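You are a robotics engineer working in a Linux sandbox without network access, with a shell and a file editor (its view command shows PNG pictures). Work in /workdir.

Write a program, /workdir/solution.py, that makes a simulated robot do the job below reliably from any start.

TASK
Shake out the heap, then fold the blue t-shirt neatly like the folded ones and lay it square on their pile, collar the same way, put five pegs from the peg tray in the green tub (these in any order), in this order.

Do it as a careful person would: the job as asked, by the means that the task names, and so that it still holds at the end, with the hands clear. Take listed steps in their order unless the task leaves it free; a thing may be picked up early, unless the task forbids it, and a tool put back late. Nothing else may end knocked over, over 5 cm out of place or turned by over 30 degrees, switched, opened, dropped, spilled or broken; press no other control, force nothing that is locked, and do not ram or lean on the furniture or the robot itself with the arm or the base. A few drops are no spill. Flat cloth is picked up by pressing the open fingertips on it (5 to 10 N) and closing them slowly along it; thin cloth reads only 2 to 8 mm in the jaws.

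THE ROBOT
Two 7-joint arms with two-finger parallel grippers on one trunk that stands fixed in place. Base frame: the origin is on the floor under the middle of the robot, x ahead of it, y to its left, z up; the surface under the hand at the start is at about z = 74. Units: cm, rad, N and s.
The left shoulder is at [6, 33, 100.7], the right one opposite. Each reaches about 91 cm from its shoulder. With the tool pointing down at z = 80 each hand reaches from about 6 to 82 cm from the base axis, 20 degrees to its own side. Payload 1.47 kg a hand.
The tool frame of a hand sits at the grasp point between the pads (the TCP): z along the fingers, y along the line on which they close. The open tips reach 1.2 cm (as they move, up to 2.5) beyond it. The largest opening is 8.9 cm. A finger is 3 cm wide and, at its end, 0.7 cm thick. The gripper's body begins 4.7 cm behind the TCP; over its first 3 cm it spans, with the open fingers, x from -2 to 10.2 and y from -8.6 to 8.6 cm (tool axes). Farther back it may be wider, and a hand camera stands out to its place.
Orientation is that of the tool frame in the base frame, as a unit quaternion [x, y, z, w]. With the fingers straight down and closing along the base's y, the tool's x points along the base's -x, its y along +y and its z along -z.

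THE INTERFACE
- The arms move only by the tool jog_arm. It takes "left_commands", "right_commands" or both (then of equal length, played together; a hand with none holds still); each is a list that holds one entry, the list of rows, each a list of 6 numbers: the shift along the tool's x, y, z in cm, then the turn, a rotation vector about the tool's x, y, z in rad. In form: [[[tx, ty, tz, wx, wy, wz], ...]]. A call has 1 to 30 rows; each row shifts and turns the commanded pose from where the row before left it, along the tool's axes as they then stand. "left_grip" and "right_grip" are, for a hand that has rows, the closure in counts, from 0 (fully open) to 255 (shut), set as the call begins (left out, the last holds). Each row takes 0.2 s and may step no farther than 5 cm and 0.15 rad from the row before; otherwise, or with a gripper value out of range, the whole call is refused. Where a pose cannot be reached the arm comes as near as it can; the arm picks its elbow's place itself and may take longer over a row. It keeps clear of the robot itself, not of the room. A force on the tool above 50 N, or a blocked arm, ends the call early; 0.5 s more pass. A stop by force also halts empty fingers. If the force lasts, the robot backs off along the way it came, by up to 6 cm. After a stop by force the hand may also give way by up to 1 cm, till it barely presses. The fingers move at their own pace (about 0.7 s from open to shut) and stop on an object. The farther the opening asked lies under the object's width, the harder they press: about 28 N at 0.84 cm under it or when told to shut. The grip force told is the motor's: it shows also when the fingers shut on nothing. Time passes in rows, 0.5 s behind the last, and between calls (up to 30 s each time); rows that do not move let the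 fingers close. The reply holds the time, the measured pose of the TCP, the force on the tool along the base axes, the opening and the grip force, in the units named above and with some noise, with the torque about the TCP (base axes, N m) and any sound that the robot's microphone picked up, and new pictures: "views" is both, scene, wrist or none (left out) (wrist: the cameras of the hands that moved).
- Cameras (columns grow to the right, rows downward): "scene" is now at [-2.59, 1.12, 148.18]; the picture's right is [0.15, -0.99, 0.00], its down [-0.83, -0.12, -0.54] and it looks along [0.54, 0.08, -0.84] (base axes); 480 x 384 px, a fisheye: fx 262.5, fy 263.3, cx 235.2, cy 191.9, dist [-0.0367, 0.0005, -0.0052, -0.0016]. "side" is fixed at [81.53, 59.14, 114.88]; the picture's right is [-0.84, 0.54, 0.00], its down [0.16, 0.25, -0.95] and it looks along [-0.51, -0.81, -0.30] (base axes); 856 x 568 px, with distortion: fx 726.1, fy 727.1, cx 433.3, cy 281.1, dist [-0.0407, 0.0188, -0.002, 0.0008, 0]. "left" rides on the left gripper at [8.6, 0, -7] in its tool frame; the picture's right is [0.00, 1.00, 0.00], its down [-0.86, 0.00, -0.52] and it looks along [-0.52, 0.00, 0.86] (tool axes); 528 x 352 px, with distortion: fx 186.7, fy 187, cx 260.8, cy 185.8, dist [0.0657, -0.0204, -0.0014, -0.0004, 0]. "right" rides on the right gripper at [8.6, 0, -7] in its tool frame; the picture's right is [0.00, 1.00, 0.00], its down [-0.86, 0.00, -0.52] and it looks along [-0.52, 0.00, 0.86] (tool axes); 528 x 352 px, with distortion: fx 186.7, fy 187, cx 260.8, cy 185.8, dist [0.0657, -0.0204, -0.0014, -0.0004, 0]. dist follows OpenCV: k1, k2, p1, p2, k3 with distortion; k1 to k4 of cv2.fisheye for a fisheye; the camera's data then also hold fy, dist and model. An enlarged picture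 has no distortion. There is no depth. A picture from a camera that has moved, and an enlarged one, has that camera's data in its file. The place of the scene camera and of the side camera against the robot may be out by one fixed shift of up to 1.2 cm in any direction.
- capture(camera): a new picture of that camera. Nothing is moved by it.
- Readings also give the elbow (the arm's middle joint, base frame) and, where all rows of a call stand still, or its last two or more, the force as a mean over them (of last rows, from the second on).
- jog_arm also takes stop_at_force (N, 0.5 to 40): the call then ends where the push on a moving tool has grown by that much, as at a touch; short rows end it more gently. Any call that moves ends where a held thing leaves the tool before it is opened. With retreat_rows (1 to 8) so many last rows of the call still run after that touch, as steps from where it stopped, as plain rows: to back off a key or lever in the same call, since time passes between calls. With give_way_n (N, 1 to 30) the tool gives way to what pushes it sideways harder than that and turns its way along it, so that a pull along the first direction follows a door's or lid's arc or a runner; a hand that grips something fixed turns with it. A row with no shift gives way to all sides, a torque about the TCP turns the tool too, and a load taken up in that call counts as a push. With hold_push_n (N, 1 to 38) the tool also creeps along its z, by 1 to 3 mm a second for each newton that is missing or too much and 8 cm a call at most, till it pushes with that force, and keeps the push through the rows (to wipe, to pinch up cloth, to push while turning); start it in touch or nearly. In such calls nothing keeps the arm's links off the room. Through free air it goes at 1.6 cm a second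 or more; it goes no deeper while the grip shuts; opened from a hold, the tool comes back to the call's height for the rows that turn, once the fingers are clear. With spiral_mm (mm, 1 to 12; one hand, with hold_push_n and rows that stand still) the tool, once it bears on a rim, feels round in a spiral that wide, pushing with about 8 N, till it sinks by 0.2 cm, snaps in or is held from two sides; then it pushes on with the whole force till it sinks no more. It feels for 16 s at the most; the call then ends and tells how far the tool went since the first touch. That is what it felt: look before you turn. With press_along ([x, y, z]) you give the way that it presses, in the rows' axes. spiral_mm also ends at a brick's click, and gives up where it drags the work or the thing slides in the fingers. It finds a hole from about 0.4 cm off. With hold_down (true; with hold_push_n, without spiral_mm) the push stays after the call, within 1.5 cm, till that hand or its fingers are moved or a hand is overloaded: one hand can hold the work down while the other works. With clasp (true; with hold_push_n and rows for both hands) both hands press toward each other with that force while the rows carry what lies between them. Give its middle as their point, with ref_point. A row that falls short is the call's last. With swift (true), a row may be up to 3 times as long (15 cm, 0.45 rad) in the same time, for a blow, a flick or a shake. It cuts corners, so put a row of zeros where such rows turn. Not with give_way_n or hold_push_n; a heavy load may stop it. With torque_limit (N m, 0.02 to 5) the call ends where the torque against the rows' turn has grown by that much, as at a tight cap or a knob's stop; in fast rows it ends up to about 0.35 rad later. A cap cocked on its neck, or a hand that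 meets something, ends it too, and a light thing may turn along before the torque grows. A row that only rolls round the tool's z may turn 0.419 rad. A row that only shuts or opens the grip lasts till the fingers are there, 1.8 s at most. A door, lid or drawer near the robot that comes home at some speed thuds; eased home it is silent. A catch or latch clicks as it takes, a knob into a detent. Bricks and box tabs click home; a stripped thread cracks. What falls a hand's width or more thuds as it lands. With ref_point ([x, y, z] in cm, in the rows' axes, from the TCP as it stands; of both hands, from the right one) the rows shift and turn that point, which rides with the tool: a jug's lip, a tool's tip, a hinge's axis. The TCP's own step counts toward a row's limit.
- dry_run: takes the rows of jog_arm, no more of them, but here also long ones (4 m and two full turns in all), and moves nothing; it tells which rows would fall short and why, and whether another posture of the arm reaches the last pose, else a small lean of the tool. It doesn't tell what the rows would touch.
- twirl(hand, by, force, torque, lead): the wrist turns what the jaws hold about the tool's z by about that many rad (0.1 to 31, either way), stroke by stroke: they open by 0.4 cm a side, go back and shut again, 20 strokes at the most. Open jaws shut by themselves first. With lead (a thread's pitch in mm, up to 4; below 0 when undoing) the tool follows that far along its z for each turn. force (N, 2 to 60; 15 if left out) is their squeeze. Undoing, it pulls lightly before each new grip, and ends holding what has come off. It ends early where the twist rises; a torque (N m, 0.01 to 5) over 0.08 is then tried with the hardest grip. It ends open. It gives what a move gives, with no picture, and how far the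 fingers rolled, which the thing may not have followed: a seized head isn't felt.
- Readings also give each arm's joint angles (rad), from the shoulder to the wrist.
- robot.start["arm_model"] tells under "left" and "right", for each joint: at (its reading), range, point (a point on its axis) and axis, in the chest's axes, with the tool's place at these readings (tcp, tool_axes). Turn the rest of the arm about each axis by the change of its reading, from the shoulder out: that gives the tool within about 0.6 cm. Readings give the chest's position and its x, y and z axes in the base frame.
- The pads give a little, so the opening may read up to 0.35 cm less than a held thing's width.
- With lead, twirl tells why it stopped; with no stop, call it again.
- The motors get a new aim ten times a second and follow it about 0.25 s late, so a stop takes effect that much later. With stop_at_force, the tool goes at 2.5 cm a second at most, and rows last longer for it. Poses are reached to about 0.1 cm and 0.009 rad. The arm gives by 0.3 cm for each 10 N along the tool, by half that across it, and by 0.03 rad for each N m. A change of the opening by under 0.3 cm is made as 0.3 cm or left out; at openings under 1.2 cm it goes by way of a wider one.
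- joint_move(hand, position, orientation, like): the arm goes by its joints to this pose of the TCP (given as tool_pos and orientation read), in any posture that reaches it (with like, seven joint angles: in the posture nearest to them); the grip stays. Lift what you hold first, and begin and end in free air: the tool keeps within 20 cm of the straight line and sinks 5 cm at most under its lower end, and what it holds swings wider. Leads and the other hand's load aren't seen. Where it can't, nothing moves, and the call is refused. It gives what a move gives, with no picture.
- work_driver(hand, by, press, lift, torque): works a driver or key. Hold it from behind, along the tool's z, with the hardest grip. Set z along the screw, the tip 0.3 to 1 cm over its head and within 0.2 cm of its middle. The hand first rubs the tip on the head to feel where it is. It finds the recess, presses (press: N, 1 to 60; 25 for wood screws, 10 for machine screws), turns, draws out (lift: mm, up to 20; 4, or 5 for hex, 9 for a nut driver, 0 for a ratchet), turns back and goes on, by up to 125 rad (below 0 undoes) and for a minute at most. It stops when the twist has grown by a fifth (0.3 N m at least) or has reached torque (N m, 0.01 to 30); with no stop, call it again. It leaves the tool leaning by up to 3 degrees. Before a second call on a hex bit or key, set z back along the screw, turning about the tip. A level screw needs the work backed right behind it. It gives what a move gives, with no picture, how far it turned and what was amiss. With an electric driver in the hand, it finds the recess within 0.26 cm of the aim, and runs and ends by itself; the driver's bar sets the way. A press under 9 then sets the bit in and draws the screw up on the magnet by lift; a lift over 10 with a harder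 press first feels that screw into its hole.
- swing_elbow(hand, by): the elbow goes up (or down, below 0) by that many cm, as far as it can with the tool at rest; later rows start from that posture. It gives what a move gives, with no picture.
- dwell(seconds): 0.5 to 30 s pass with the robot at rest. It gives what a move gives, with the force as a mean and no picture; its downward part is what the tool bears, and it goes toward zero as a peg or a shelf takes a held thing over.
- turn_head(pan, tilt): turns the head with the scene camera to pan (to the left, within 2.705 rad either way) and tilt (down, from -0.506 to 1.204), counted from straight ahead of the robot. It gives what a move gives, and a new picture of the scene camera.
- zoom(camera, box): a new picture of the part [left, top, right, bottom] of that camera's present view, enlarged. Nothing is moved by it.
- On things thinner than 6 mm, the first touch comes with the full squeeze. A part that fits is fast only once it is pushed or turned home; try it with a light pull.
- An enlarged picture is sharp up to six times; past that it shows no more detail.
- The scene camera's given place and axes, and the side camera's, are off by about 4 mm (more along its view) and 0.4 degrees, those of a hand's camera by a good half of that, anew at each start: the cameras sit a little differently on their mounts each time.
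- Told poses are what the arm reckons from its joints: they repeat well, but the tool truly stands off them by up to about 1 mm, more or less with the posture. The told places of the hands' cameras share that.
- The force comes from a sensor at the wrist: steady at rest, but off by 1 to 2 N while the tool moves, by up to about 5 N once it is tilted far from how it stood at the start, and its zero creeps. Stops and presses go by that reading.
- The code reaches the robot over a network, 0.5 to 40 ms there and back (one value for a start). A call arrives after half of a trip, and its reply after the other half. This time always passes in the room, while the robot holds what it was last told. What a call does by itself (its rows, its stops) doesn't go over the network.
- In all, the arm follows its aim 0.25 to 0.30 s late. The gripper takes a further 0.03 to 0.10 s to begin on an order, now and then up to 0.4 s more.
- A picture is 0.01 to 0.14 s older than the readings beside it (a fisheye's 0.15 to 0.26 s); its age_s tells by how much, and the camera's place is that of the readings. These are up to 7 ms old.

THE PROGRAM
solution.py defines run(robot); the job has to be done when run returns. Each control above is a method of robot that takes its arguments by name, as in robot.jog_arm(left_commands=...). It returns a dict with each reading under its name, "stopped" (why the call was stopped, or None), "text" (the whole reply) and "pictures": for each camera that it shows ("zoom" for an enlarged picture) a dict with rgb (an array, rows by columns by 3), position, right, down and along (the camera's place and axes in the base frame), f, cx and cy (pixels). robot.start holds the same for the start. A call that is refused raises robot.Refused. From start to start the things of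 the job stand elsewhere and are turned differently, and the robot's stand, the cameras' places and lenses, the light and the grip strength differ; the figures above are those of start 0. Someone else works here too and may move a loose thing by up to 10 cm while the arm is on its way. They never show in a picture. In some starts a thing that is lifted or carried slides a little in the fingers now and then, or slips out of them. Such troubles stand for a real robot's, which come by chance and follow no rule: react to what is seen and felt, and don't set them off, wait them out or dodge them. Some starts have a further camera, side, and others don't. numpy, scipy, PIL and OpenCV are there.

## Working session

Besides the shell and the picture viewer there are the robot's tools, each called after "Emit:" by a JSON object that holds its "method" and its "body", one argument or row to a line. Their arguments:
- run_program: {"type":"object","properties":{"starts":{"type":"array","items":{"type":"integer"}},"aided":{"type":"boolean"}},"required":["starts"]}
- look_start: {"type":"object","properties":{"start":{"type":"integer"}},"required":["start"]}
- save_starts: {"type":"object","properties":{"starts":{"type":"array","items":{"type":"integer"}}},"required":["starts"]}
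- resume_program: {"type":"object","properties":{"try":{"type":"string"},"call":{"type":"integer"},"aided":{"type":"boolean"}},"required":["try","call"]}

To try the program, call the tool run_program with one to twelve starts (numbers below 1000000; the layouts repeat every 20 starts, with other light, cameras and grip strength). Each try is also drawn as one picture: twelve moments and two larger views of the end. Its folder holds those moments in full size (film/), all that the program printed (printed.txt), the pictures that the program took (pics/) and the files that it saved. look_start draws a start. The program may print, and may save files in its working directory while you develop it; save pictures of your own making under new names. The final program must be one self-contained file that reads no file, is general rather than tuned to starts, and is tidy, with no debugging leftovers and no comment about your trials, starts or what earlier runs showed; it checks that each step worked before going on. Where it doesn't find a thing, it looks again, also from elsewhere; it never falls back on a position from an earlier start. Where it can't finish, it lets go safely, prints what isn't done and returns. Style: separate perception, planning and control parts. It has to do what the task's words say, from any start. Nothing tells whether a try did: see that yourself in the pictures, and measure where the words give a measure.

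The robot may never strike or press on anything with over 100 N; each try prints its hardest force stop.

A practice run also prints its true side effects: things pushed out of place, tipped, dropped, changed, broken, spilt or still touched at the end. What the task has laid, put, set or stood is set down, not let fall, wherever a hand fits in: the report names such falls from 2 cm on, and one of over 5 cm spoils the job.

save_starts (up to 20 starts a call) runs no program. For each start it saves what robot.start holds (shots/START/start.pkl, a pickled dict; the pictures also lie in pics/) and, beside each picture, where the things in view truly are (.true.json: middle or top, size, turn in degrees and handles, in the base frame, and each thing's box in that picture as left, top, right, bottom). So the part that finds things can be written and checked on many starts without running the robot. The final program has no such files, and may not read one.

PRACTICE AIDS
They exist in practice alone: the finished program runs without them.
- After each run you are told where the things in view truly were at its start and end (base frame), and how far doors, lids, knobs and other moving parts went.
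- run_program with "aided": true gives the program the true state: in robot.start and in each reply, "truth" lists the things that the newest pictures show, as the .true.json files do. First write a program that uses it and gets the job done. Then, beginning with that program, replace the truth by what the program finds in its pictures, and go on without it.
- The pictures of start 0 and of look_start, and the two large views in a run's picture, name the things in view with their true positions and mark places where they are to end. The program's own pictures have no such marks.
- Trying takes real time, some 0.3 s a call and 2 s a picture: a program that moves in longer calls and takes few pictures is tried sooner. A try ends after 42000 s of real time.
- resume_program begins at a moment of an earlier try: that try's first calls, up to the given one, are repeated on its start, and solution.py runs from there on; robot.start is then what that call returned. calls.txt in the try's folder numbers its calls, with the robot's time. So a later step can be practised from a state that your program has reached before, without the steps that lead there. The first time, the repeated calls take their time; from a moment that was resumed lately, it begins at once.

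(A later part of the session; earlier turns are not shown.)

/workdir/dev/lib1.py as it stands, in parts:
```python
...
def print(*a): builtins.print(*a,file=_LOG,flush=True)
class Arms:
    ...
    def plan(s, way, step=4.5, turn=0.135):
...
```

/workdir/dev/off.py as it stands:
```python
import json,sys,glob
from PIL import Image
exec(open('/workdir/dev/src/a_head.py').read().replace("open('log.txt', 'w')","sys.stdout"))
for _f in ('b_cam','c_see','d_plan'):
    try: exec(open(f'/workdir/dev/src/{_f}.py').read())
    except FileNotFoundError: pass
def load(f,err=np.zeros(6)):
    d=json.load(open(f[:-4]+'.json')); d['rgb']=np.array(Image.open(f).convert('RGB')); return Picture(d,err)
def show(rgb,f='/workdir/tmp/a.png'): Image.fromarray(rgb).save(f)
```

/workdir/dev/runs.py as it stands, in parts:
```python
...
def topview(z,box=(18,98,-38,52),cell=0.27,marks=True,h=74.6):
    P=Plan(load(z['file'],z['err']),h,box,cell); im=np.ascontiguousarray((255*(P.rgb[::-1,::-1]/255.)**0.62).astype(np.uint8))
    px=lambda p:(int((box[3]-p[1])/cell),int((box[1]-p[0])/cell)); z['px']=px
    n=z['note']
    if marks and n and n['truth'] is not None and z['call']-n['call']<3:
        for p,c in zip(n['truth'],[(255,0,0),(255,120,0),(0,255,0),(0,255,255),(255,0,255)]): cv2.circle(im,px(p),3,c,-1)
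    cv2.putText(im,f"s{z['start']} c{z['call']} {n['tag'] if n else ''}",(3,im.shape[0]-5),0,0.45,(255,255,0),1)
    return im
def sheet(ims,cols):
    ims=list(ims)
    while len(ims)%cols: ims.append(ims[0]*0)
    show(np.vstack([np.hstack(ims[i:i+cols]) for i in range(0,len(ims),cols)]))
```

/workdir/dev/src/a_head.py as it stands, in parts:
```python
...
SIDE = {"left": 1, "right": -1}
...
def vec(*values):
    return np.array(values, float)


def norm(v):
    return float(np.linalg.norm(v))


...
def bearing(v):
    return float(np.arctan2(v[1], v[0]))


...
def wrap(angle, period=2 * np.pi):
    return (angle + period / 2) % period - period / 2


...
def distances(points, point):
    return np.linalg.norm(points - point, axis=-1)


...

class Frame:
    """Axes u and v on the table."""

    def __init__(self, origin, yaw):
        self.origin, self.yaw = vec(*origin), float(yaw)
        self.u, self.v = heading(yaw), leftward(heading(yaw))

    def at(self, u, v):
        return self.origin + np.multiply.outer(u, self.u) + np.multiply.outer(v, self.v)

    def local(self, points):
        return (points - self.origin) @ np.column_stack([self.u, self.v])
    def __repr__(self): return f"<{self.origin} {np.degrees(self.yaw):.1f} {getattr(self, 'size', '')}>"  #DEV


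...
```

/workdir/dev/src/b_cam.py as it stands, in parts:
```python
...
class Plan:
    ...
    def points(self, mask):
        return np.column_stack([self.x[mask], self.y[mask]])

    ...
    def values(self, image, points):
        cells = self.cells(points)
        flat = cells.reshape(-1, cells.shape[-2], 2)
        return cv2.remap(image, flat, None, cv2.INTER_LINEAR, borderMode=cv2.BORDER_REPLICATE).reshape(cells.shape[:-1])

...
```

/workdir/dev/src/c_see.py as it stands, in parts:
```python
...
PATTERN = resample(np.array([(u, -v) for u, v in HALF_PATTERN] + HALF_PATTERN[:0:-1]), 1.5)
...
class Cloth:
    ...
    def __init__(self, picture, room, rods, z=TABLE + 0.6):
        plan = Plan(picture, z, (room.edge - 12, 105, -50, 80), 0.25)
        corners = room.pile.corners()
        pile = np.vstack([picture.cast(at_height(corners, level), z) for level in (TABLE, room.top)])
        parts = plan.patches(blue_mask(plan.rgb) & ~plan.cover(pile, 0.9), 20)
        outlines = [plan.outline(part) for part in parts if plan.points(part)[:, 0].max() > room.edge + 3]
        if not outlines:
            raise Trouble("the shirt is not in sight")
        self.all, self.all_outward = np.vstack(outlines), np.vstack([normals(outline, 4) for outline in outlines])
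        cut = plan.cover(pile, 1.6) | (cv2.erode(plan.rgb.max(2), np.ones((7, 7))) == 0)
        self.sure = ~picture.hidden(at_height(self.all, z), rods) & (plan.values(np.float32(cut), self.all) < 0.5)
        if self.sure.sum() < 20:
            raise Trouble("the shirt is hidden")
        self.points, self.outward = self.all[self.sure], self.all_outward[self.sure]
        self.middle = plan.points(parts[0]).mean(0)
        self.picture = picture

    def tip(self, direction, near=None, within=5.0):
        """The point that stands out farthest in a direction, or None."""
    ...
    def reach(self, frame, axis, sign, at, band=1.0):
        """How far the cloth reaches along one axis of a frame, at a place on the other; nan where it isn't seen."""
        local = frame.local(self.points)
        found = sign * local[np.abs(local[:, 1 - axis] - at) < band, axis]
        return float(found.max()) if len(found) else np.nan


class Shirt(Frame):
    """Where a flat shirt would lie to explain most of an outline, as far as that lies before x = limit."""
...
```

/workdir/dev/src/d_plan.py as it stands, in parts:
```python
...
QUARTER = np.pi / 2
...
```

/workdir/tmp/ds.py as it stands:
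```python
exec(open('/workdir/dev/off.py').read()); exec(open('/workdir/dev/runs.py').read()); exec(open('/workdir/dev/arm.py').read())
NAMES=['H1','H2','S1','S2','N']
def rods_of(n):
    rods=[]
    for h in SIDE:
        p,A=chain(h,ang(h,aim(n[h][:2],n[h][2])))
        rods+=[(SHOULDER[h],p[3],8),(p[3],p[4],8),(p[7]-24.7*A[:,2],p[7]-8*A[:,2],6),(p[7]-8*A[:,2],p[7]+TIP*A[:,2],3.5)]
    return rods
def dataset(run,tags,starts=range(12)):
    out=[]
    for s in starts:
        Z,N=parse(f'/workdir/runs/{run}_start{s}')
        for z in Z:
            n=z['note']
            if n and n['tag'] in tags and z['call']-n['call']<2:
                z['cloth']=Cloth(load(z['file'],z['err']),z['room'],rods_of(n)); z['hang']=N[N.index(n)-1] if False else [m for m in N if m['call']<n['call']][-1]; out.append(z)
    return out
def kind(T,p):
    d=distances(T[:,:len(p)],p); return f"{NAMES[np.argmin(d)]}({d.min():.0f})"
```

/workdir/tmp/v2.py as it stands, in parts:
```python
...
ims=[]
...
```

View /workdir/tmp/b.png

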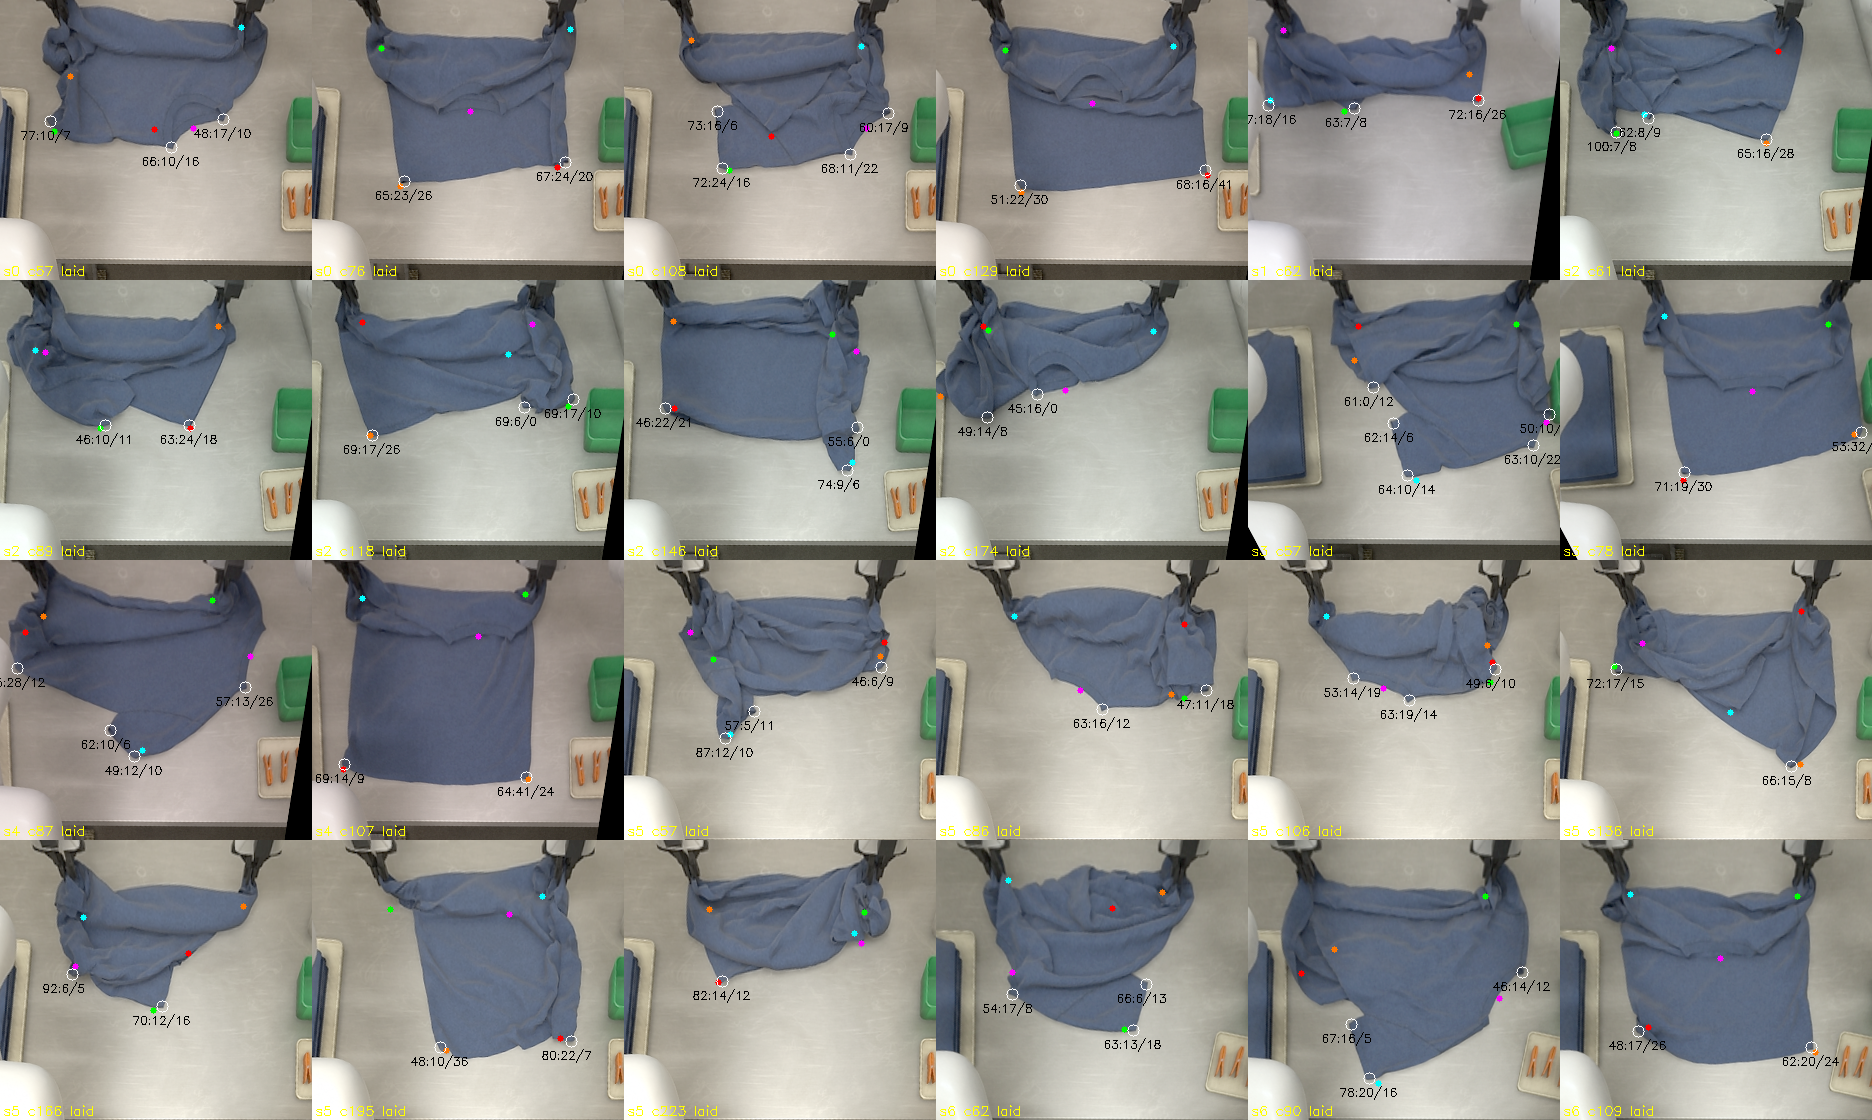

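View /workdir/tmp/a.png

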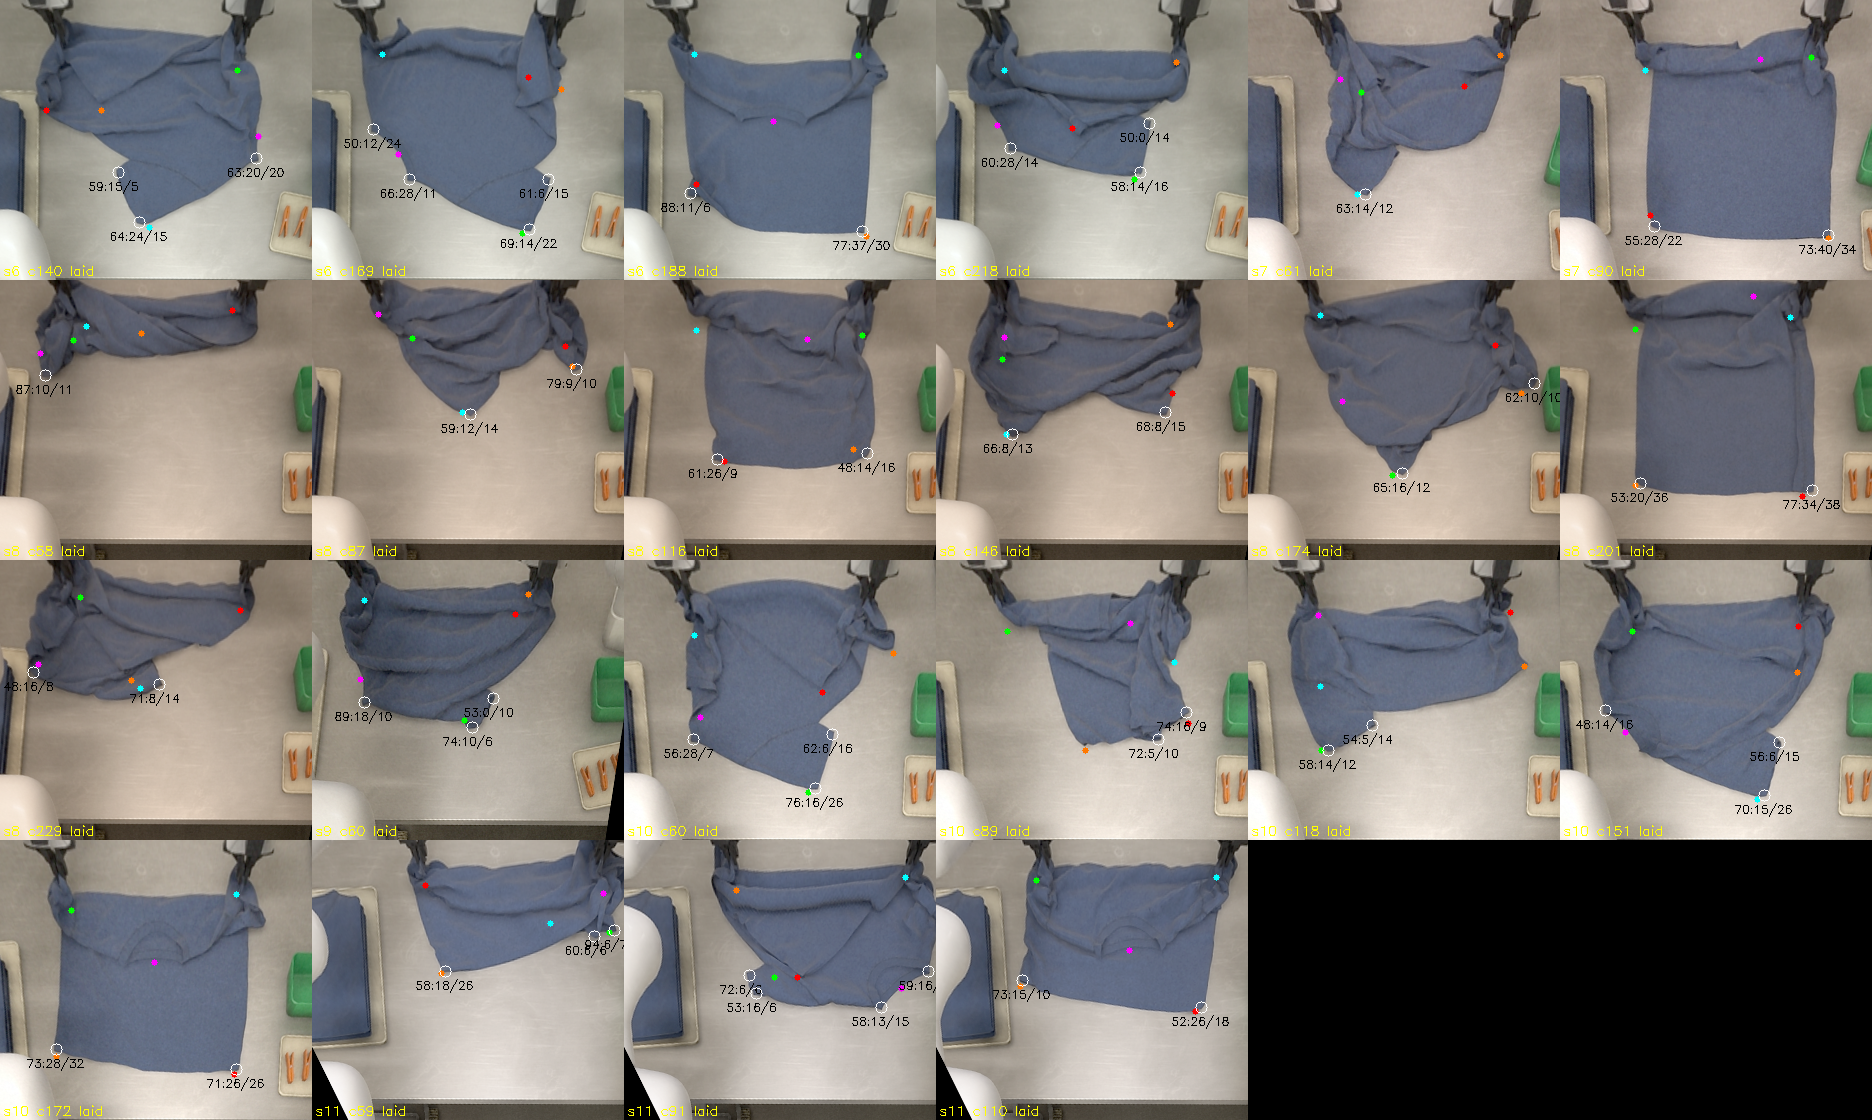

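```bash
cd /workdir && cat tmp/v2.py; cat dev/arm.py; cat > tmp/v6.py <<'EOF'
exec(open('/workdir/tmp/ds.py').read())
D=dataset('028',['hem lay']); ims=[]
for z in D:
    n=z['note']; im=topview(z,(18,100,-38,52),cell=0.2,marks=True); c=z['cloth']
    sh=Shirt(c,z['room'].edge+50)
    for p,m in zip(sh.at(*PATTERN.T),sh.met): cv2.circle(im,z['px'](p),1,(255,255,255) if m else (255,0,0),-1)
    print(z['start'],z['call'],sh,round(sh.score), 'span',round(norm(n['left']-n['right']),1), n['left'],n['right'], n['truth'][4], 'hem off',[round(float(distances(n['truth'][:2],n[h]).min()),1) for h in SIDE])
    ims.append(im)
sheet(ims,4)
EOF
python3 tmp/v6.py
```

```text
exec(open('/workdir/dev/off.py').read()); exec(open('/workdir/dev/runs.py').read())
ims=[]
for s in sys.argv[2:]:
    Z,N=parse(f'/workdir/runs/{sys.argv[1]}_start{s}')
    last=-9
    for z in Z:
        if z['note'] and z['note']['tag'] not in('trailed','laid','trouble') and z['call']>last+1 and z['call']>40: ims.append(topview(z,(16,100,-40,54),cell=0.25))
        last=z['call']
sheet(ims,5)
import pickle
ST=pickle.load(open('/workdir/shots/13/start.pkl','rb'))
def chain(hand,angles):
    model=ST['arm_model'][hand]; spin,shift,pts=np.eye(3),vec(*ST['chest position']),[]
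    for point,axis,change in zip(np.array(model['point']),np.array(model['axis']),np.array(angles)-model['at']):
        pts.append(spin@point+shift); own=turn(unit(axis)*change); shift,spin=shift+spin@(point-own@point),spin@own
    A=spin@np.transpose(model['tool_axes']); tcp=spin@model['tcp']+shift
    return np.array(pts+[tcp]),A
def dense(hand,angles):
    p,A=chain(hand,angles); P=np.vstack([np.linspace(a,b,15) for a,b in zip(p[1:-1],p[2:])]+[np.linspace(p[-1]-7*A[:,2],p[-1]+A@vec(6,0,-7),5)])
    return P
def ang(hand,g): return solve_arm(hand,ST['arm_model'][hand],ST['chest position'],g)
def clear(gl,gr,al=None,ar=None):
    L=dense('left',ang('left',gl) if al is None else al); R=dense('right',ang('right',gr) if ar is None else ar)
    d=np.linalg.norm(L[:,None]-R[None],axis=2); i,j=np.unravel_index(d.argmin(),d.shape)
    return round(float(d.min()),1),L[i],R[j]
0 147 <[32.5 21.6] -13.2 > 53 span 44.5 [91.9 29.9 76.6] [ 89.3 -14.5  76.7] [30.3 16.5 74.6] hem off [0.9, 1.5]
0 159 <[29.3 16.9] -6.6 > 61 span 44.4 [91.9 30.  76.5] [ 89.2 -14.3  76.5] [30.2 16.6 74.6] hem off [1.0, 1.7]
0 187 <[29.  10.9] -1.8 > 50 span 44.2 [91.8 29.8 76.5] [ 89.2 -14.3  76.6] [29.9 10.5 74.2] hem off [2.1, 2.7]
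3 96 <[29.   1.9] -2.3 > 67 span 43.4 [91.  22.7 76.4] [ 91.  -20.7  76.4] [28.4  0.8 74.2] hem off [0.9, 0.5]
4 125 <[27.6 19.9] -9.7 > 64 span 44.7 [92.  33.1 76.6] [ 88.  -11.4  76.5] [28.6 17.5 74.2] hem off [0.5, 0.3]
7 107 <[25.1  7.4] -2.7 > 61 span 41.5 [87.2 25.7 76.5] [ 88.6 -15.8  76.6] [24.8  4.1 74.2] hem off [2.3, 1.9]
10 191 <[27.7  3. ] 6.3 > 86 span 45.7 [86.7 33.1 76.8] [ 89.4 -12.5  76.8] [27.9  4.6 74.2] hem off [1.9, 1.4]
10 218 <[25.9  5.3] 6.8 > 82 span 43.6 [86.8 32.2 76.7] [ 89.3 -11.3  76.5] [26.7  5.5 74.2] hem off [2.2, 2.7]
11 128 <[30.3 -1.5] -0.9 > 62 span 43.9 [90.1 20.4 76.6] [ 91.5 -23.5  76.6] [31.1 -2.8 74.4] hem off [1.6, 1.7]
11 157 <[31.8 -5.6] 6.1 > 82 span 46.3 [90.  21.6 76.4] [ 91.4 -24.7  76.4] [32.6 -5.  74.2] hem off [1.1, 4.3]
```

View /workdir/tmp/a.png

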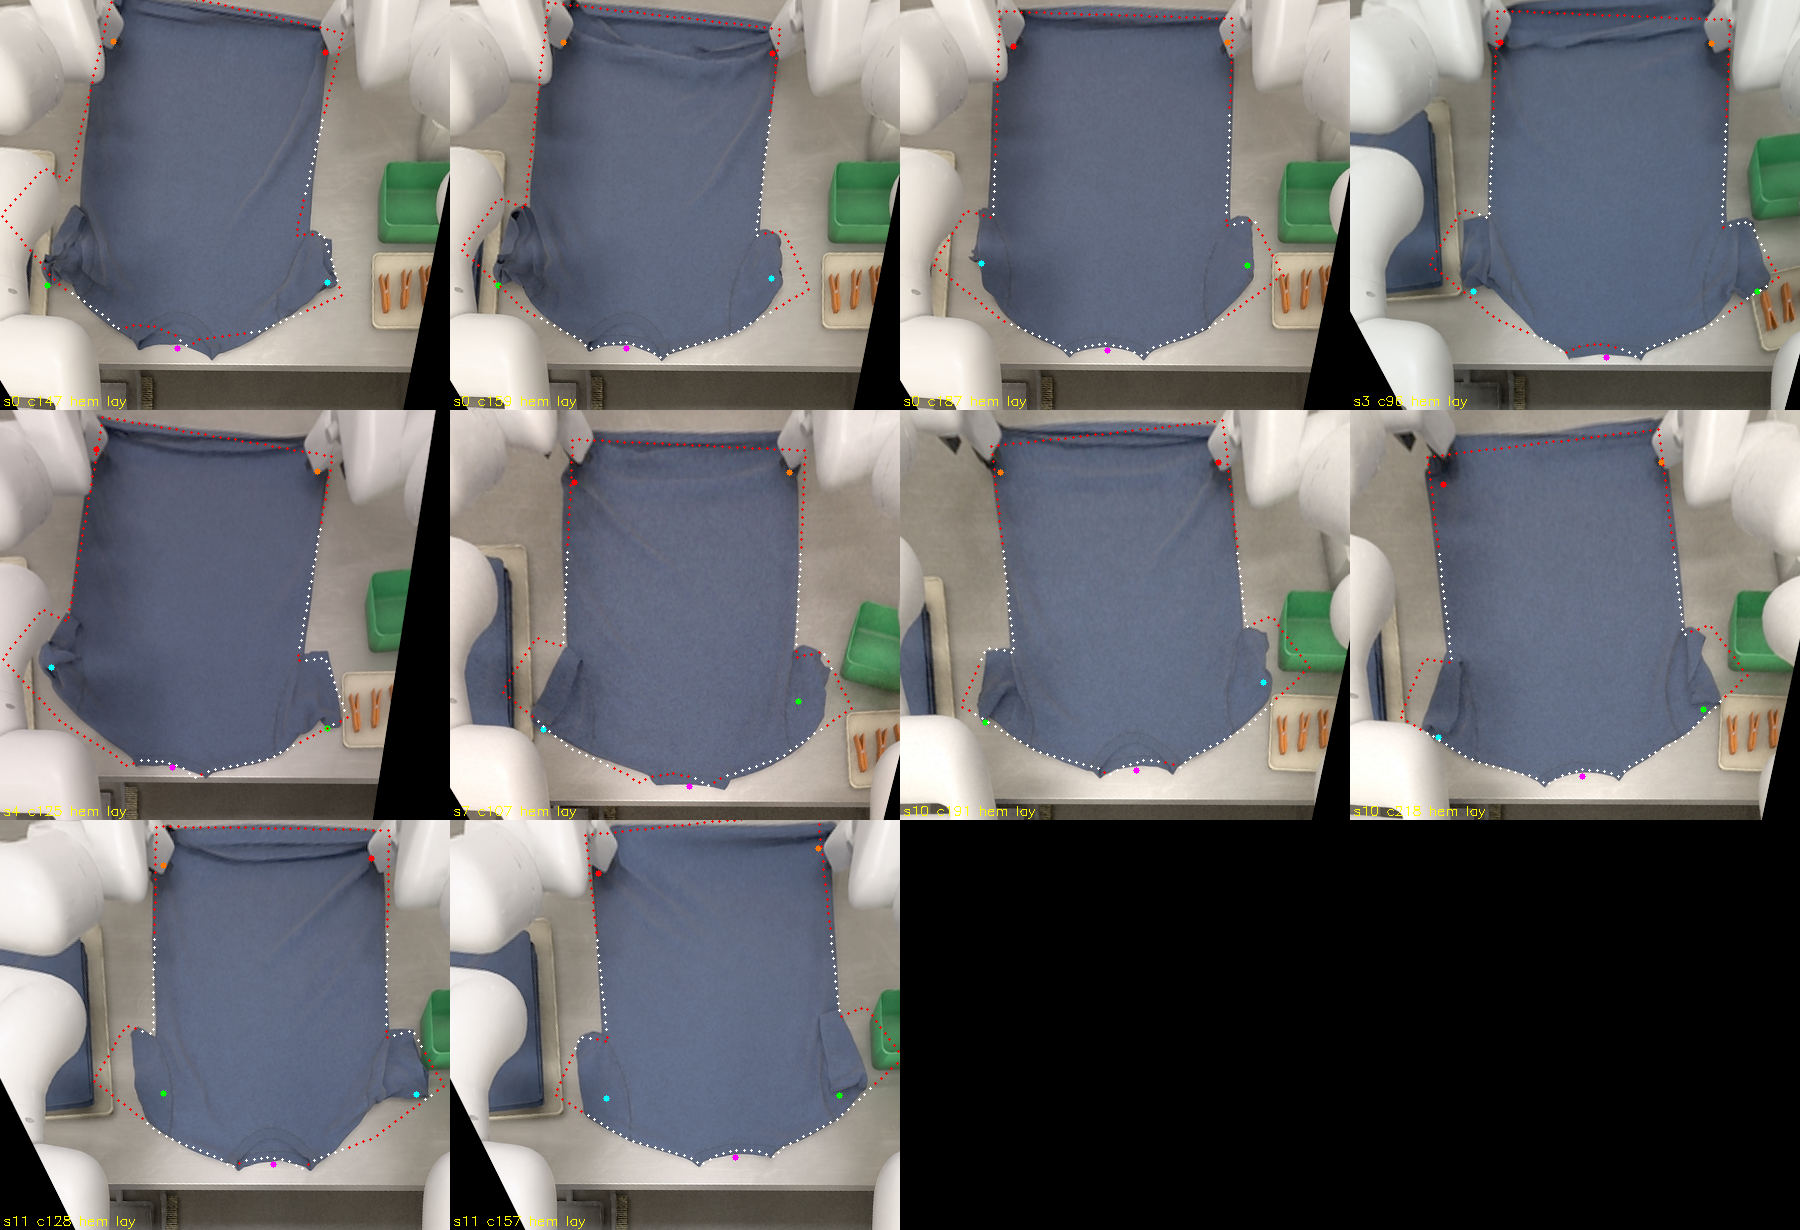

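```bash
cd /workdir && sed -n 20,62p runs/028_start10/calls.txt | cut -c1-150; ls shots/0 shots/0/pics; python3 - <<'EOF'
import json,glob
d=json.load(open(glob.glob('/workdir/shots/0/pics/*scene.true.json')[0]))
for t in (d if isinstance(d,list) else d.get('things',d)): print(str(t)[:400])
EOF
grep -h "^survey" runs/028_start*/log.txt | cut -c1-250; ls tmp
```

```text
20 23.9 s zoom
21 25.5 s joint_move
22 25.6 s zoom
23 26.0 s zoom
24 28.8 s joint_move
25 30.9 s jog_arm
26 32.8 s jog_arm
27 39.4 s jog_arm
28 45.4 s jog_arm
29 47.4 s jog_arm
30 54.7 s jog_arm
31 55.7 s jog_arm
32 55.7 s zoom
33 57.4 s joint_move
34 58.7 s jog_arm
35 60.1 s jog_arm
36 63.0 s jog_arm
37 64.9 s jog_arm
38 66.2 s jog_arm
39 68.5 s joint_move
40 73.6 s jog_arm
41 76.1 s jog_arm
42 82.2 s jog_arm
43 82.2 s zoom
44 84.0 s joint_move
45 85.4 s jog_arm
46 86.7 s jog_arm
47 89.7 s jog_arm
48 96.2 s jog_arm
49 97.6 s jog_arm
50 98.8 s jog_arm
51 99.9 s jog_arm
52 101.1 s jog_arm
53 102.2 s jog_arm
54 103.4 s jog_arm
55 104.3 s jog_arm
56 106.0 s jog_arm
57 106.0 s capture
58 113.4 s jog_arm
59 114.9 s jog_arm
60 114.9 s zoom
61 117.1 s jog_arm
62 118.2 s jog_arm
shots/0:
pics
start.pkl

shots/0/pics:
000_left.json
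000_left.png
000_left.true.json
000_right.json
000_right.png
000_right.true.json
000_scene.json
000_scene.png
000_scene.true.json
000_side.json
000_side.png
000_side.true.json
{'name': 'blue t-shirt', 'centre': [56.3, 10.1, 78.4], 'corners': [[45.4, 17.3, 75.0], [50.0, 2.6, 80.1], [65.4, 3.0, 74.3], [62.8, 24.7, 74.7]], 'top_z': 88.4, 'own_corners': [[65.8, 11.0, 74.5], [55.3, 8.3, 74.2], [64.3, 22.8, 75.1], [63.3, 4.2, 74.1]], 'lies_open': 0.12, 'neck': [45.4, 13.3, 74.5], 'box': [198, 128, 262, 187]}
{'name': 'peg', 'centre': [40.6, -37.0, 75.3], 'size': [1.7, 7.2, 1.6], 'yaw': -94.0, 'tilt': 0, 'foot_top_z': [74.5, 76.1], 'box': [359, 204, 365, 225]}
{'name': 'tub', 'top': [56.5, -30.6, 74.4], 'size': [13.4, 10.4], 'yaw': -90.0}
{'name': 'peg', 'centre': [40.5, -25.0, 75.3], 'size': [1.7, 7.2, 1.6], 'yaw': -84.0, 'tilt': 0, 'foot_top_z': [74.5, 76.1], 'box': [326, 201, 335, 223]}
{'name': 'peg', 'centre': [42.2, -33.0, 75.3], 'size': [1.7, 7.2, 1.6], 'yaw': -86.0, 'tilt': 0, 'foot_top_z': [74.5, 76.1], 'box': [348, 199, 356, 221]}
{'name': 'peg', 'centre': [41.3, -29.0, 75.3], 'size': [1.7, 7.2, 1.6], 'yaw': -93.0, 'tilt': 0, 'foot_top_z': [74.5, 76.1], 'box': [338, 200, 345, 221]}
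{'name': 'peg', 'centre': [41.4, -41.0, 75.3], 'size': [1.7, 7.2, 1.6], 'yaw': -87.0, 'tilt': 0, 'foot_top_z': [74.5, 76.1], 'box': [368, 204, 376, 225]}
{'name': 'peg tray', 'centre': [41.4, -33.0, 74.6], 'size': [21.0, 15.0, 1.2], 'yaw': -89.0, 'tilt': 0, 'foot_top_z': [74.0, 75.2], 'box': [321, 191, 381, 238]}
{'name': 'green tub', 'centre': [56.5, -30.6, 77.0], 'size': [15.0, 12.0, 6.0], 'yaw': -90.0, 'tilt': 0, 'foot_top_z': [74.0, 80.0], 'box': [324, 152, 367, 191]}
survey edge 27.2 top 78.26 pile <[49.5 58.7] -2.4 [34.6 27.4]> tray <[49.5 59. ] -3.0 [36.6 33.8]> pegs <[ 41.5 -32.6] 1.0 [15.2 20.8]> tub <[ 56.5 -30.3] 0.0 [11.8 14.8]> middle <[27.2  9.5] 0.0 > lane <[26.  11.7] -3.4 >
survey edge 27.2 top 78.23 pile <[61.1 62.5] 1.3 [34.3 27.1]> tray <[61.1 62.6] 0.7 [36.3 33.6]> pegs <[ 35.6 -36.3] -6.6 [14.9 20.9]> tub <[ 55.9 -22.6] 14.0 [11.9 14.9]> middle <[27.2 15.8] 0.0 > lane <[25.8 15.7] -3.4 >
survey edge 22.2 top 78.29 pile <[43.8 58.1] 5.9 [34.9 27.5]> tray <[43.8 58.3] 4.7 [36.9 34. ]> pegs <[ 34.8 -32.2] -2.5 [15.  20.9]> tub <[ 52.5 -30.6] 0.0 [12.2 14.8]> middle <[22.2  9.2] 0.0 > lane <[23.4  6.5] 3.4 >
survey edge 27.2 top 78.28 pile <[57.7 47. ] 5.4 [34.6 27.3]> tray <[57.7 47.3] 4.3 [36.6 33.8]> pegs <[ 37.  -50.8] -6.8 [14.9 20.7]> tub <[ 55.3 -38.9] 2.4 [12.  14.9]> middle <[27.2 -1.1] 0.0 > lane <[26.2 -3.6] 1.7 >
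survey edge 26.8 top 78.3 pile <[51.  62.8] -1.8 [34.7 27.3]> tray <[51. 63.] -2.4 [36.7 33.7]> pegs <[ 36.9 -27.9] 7.3 [15.1 21.2]> tub <[ 53.6 -26.9] -1.5 [12.4 15.1]> middle <[26.8 14.5] 0.0 > lane <[26.1 13.1] -3.4 >
survey edge 27.2 top 78.26 pile <[57.3 47.3] 5.8 [34.7 27.4]> tray <[57.2 47.5] 4.1 [36.7 33.7]> pegs <[ 38.7 -39.1] 13.8 [15.  21.1]> tub <[ 61.4 -34.3] 5.4 [12.1 15.1]> middle <[27.2  1.6] 0.0 > lane <[26.5  1. ] 0.0 >
survey edge 26.6 top 78.17 pile <[48.6 62.4] 3.5 [34.6 27.4]> tray <[48.6 62.6] 2.9 [36.6 33.7]> pegs <[ 39.6 -26.6] 2.6 [14.7 20.5]> tub <[ 57. -28.] 5.4 [11.7 14.5]> middle <[26.6 14.4] 0.0 > lane <[25.6 16.7] -5.2 >
survey edge 22.2 top 78.27 pile <[47.1 58.6] -3.9 [34.5 27.3]> tray <[47.1 58.8] -4.5 [36.5 33.6]> pegs <[ 34.2 -36.3] 0.6 [14.9 20.9]> tub <[ 52.  -33.2] -2.5 [12.1 14.9]> middle <[22.2  7.6] 0.0 > lane <[23.4  6.5] 3.4 >
survey edge 22.2 top 78.34 pile <[47.8 55. ] 0.0 [34.4 27.2]> tray <[47.8 55.2] 0.0 [36.4 33.6]> pegs <[ 34.1 -30.8] -11.7 [15.  20.8]> tub <[ 52.8 -37.3] 3.6 [12. 15.]> middle <[22.2  9.6] 0.0 > lane <[23.3  3. ] 5.2 >
survey edge 21.8 top 78.3 pile <[50.9 53. ] 2.8 [34.5 27.2]> tray <[50.9 53.2] 1.6 [36.5 33.5]> pegs <[ 32.1 -37.7] 3.5 [14.9 20.8]> tub <[ 49.5 -33.5] -14.9 [12.3 14.9]> middle <[21.8  5.6] 0.0 > lane <[23.3  3. ] 1.7 >
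survey edge 27.4 top 78.39 pile <[49.4 59. ] -4.3 [34.5 27.2]> tray <[49.4 59.1] -4.8 [36.5 33.7]> pegs <[ 40.7 -33. ] -0.5 [14.9 20.7]> tub <[ 59.7 -32.6] 6.5 [12.  14.9]> middle <[27.4  9.1] 0.0 > lane <[26.  11.7] -3.4 >
survey edge 27.0 top 78.25 pile <[50.7 63. ] -6.4 [34.2 27. ]> tray <[50.7 63.1] -6.9 [36.2 33.5]> pegs <[ 38.2 -28.4] 13.5 [14.8 20.7]> tub <[ 56.5 -28.5] 0.0 [11.8 14.5]> middle <[27.  13.8] 0.0 > lane <[26.1 14.1] -3.4 >
a.png
all0.png
all1.png
b.png
ds.py
log.txt
matplotlib_free.py
t1.py
t2.py
t3.py
t4.py
t5.py
v1.py
v2.py
v3.py
v4.py
v5.py
v6.py
```

```bash
cd /workdir && cp -r dev/src dev/src_v1 && python3 - <<'EOF'
import re
p='/workdir/dev/src/a_head.py'; s=open(p).read()
s=s.replace('''class Frame:
    """Axes u and v''','''def bends(outline, span):
    """By how much an anticlockwise outline turns to the left at each point."""
    edge = outline @ [1, 1j]
    return np.angle((np.roll(edge, -span) - edge) * np.conj(edge - np.roll(edge, span)))


class Frame:
    """Axes u and v''')
open(p,'w').write(s)
p='/workdir/dev/src/c_see.py'; s=open(p).read()
s=s.replace('''        self.points, self.outward = self.all[self.sure], self.all_outward[self.sure]
        self.middle = plan.points(parts[0]).mean(0)
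        self.picture = picture
''','''        self.points, self.outward = self.all[self.sure], self.all_outward[self.sure]
        self.bend, self.broad_bend = (np.hstack([bends(outline, span) for outline in outlines])[self.sure]
                                      for span in (6, 34))
        self.middle = plan.points(parts[0]).mean(0)
''')
open(p,'w').write(s)
EOF
cat > tmp/v7.py <<'EOF'
exec(open('/workdir/tmp/ds.py').read())
D=dataset('028',['laid']); pickle.dump([(z['start'],z['call']) for z in D],open('/workdir/tmp/keys.pkl','wb'))
for z in D:
    n=z['note']; c=z['cloth']; tips={h:n[h][:2] for h in SIDE}; T=n['truth']
    hx=np.mean([t[0] for t in tips.values()])
    near=c.points[c.points[:,0]<hx-12]
    if len(near)<5: print(z['start'],z['call'],'none'); continue
    L,R=(near[np.argmax(near@vec(-1,s*0.9))] for s in(1,-1))
    f=Frame((L+R)/2,bearing(L-R)+QUARTER); w=norm(L-R)
    prof=np.array([c.reach(f,0,1,v) for v in np.linspace(-w/2+2,w/2-2,15)])
    hold=[kind(z['hang']['truth'],z['hang'][h]) for h in SIDE]
    print(f"s{z['start']} c{z['call']}",hold,'span %.0f'%norm(z['hang']['left']-z['hang']['right']),'| w %.0f depth %.0f %.0f ang %.0f dev %.1f %.1f'%(w,hx-L[0],hx-R[0],np.degrees(wrap(f.yaw-np.pi)),np.nanmin(prof),np.nanmax(prof)),kind(T,L),kind(T,R))
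EOF
python3 tmp/v7.py
```

```text
s0 c57 ['H2(14)', 'S2(6)'] span 51 | w 41 depth 22 19 ang 4 dev 0.2 6.2 S1(1) N(8)
s0 c76 ['S1(1)', 'S2(8)'] span 59 | w 41 depth 34 30 ang 6 dev -0.2 1.3 H2(2) H1(2)
s0 c108 ['H2(1)', 'S2(1)'] span 63 | w 32 depth 31 28 ang 7 dev -0.2 1.3 S1(2) N(7)
s0 c129 ['S1(2)', 'S2(1)'] span 62 | w 46 depth 36 32 ang 5 dev 1.0 2.1 H2(2) H1(1)
s1 c62 ['N(3)', 'H2(9)'] span 62 | w 52 depth 16 14 ang 1 dev -2.4 1.1 S2(1) H1(1)
s2 c61 ['N(1)', 'H1(2)'] span 56 | w 42 depth 20 24 ang -4 dev -4.5 1.4 S1(5) H2(1)
s2 c89 ['N(6)', 'H2(1)'] span 61 | w 37 depth 20 25 ang -8 dev -1.8 4.0 N(13) H1(1)
s2 c118 ['H1(1)', 'N(1)'] span 59 | w 51 depth 28 19 ang 10 dev -3.1 1.3 H2(0) S1(2)
s2 c146 ['H2(1)', 'S1(6)'] span 48 | w 48 depth 22 36 ang -18 dev -3.8 1.0 H1(2) S2(2)
s2 c174 ['S1(3)', 'S2(2)'] span 55 | w 42 depth 22 12 ang 13 dev -0.6 3.0 H2(6) S2(13)
s3 c57 ['H1(2)', 'S1(1)'] span 49 | w 32 depth 38 31 ang 13 dev -0.1 1.2 S2(3) N(7)
s3 c78 ['S2(2)', 'S1(1)'] span 57 | w 44 depth 37 29 ang 11 dev 0.7 2.6 H1(2) H2(1)
s4 c87 ['H2(18)', 'S1(4)'] span 56 | w 57 depth 16 20 ang -4 dev 1.3 19.3 H1(9) N(8)
s4 c107 ['S2(2)', 'S1(5)'] span 48 | w 45 depth 40 43 ang -4 dev 0.8 3.1 H1(1) H2(1)
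s5 c57 ['N(6)', 'H2(13)'] span 43 | w 40 depth 29 12 ang 24 dev -5.7 0.9 S2(2) H2(5)
s5 c86 ['S2(2)', 'H1(2)'] span 48 | w 39 depth 13 17 ang -5 dev 0.7 7.0 N(8) S1(6)
s5 c106 ['S2(2)', 'H2(8)'] span 60 | w 33 depth 14 15 ang -1 dev 0.4 5.2 N(8) S1(1)
s5 c136 ['N(6)', 'H1(3)'] span 53 | w 52 depth 12 33 ang -24 dev -3.7 4.0 S1(1) H2(3)
s5 c166 ['S2(5)', 'H2(2)'] span 59 | w 24 depth 18 26 ang -20 dev -1.0 1.9 N(2) S1(2)
s5 c195 ['S1(2)', 'S2(4)'] span 46 | w 33 depth 36 34 ang 4 dev -0.4 2.7 H2(1) H1(3)
s5 c223 ['H2(3)', 'S1(3)'] span 45 | w 31 depth 19 12 ang 14 dev -0.6 1.8 H1(1) N(6)
s6 c62 ['S2(6)', 'H2(4)'] span 52 | w 32 depth 23 31 ang -16 dev 0.6 3.4 N(5) S1(3)
s6 c90 ['H1(21)', 'S1(2)'] span 58 | w 32 depth 44 31 ang 24 dev 0.6 2.1 S2(3) N(7)
s6 c109 ['S2(2)', 'S1(2)'] span 60 | w 43 depth 32 36 ang -5 dev 1.5 6.2 H1(2) H2(2)
s6 c140 ['H1(18)', 'S1(2)'] span 50 | w 33 depth 40 24 ang 28 dev -0.0 2.1 S2(3) N(6)
s6 c169 ['S2(2)', 'H1(12)'] span 49 | w 33 depth 29 42 ang -23 dev -0.4 1.5 N(7) S1(2)
s6 c188 ['S2(2)', 'S1(2)'] span 61 | w 44 depth 33 42 ang -12 dev 0.1 5.1 H1(3) H2(2)
s6 c218 ['S2(2)', 'H2(1)'] span 66 | w 33 depth 22 27 ang -10 dev 0.0 2.0 N(7) S1(2)
s7 c61 ['N(7)', 'H2(2)'] span 46 | w 37 depth 30 16 ang 21 dev -3.6 4.3 S2(4) H1(12)
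s7 c90 ['S2(1)', 'S1(2)'] span 52 | w 44 depth 40 43 ang -3 dev 0.6 1.9 H1(3) H2(1)
s8 c58 ['S1(5)', 'H1(4)'] span 53 | w 3 depth 13 12 ang 12 dev 0.6 0.6 N(5) N(6)
s8 c87 ['N(4)', 'H1(10)'] span 50 | w 12 depth 17 21 ang -20 dev 1.1 2.1 S2(9) S2(4)
s8 c116 ['S2(2)', 'S1(4)'] span 47 | w 37 depth 34 33 ang 2 dev 0.8 2.7 H1(2) H2(3)
s8 c146 ['N(4)', 'H2(6)'] span 59 | w 39 depth 28 23 ang 8 dev -7.6 0.4 S2(1) H1(5)
s8 c174 ['S2(2)', 'H1(10)'] span 48 | w 41 depth 37 16 ang 30 dev -3.4 2.4 S1(2) H2(4)
s8 c201 ['S1(2)', 'S2(3)'] span 46 | w 43 depth 41 42 ang -2 dev 0.4 1.9 H2(2) H1(3)
s8 c229 ['S1(5)', 'H1(3)'] span 55 | w 31 depth 18 21 ang -5 dev 1.1 4.5 N(3) S2(4)
s9 c60 ['S2(1)', 'H2(3)'] span 57 | w 29 depth 25 30 ang -11 dev 0.1 1.3 N(6) S1(4)
s10 c60 ['S2(3)', 'H2(13)'] span 47 | w 33 depth 29 41 ang -21 dev -0.0 1.5 N(6) S1(2)
s10 c89 ['S1(2)', 'S2(13)'] span 47 | w 20 depth 29 29 ang 1 dev -0.4 1.0 H2(3) H1(8)
s10 c118 ['N(3)', 'H1(5)'] span 56 | w 50 depth 31 14 ang 19 dev -2.6 1.7 S1(1) H2(5)
s10 c151 ['S1(2)', 'H1(1)'] span 58 | w 33 depth 32 43 ang -20 dev 0.4 1.2 N(6) S2(2)
s10 c172 ['S1(2)', 'S2(2)'] span 65 | w 45 depth 37 42 ang -6 dev 0.4 2.6 H2(2) H1(1)
s11 c59 ['H1(1)', 'N(4)'] span 58 | w 43 depth 22 12 ang 13 dev -1.7 1.7 H2(1) S1(1)
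s11 c91 ['H2(2)', 'S2(2)'] span 64 | w 43 depth 28 23 ang 7 dev 0.8 7.2 S1(6) N(7)
s11 c110 ['S1(3)', 'S2(1)'] span 57 | w 45 depth 25 31 ang -8 dev 0.7 2.5 H2(2) H1(2)
```

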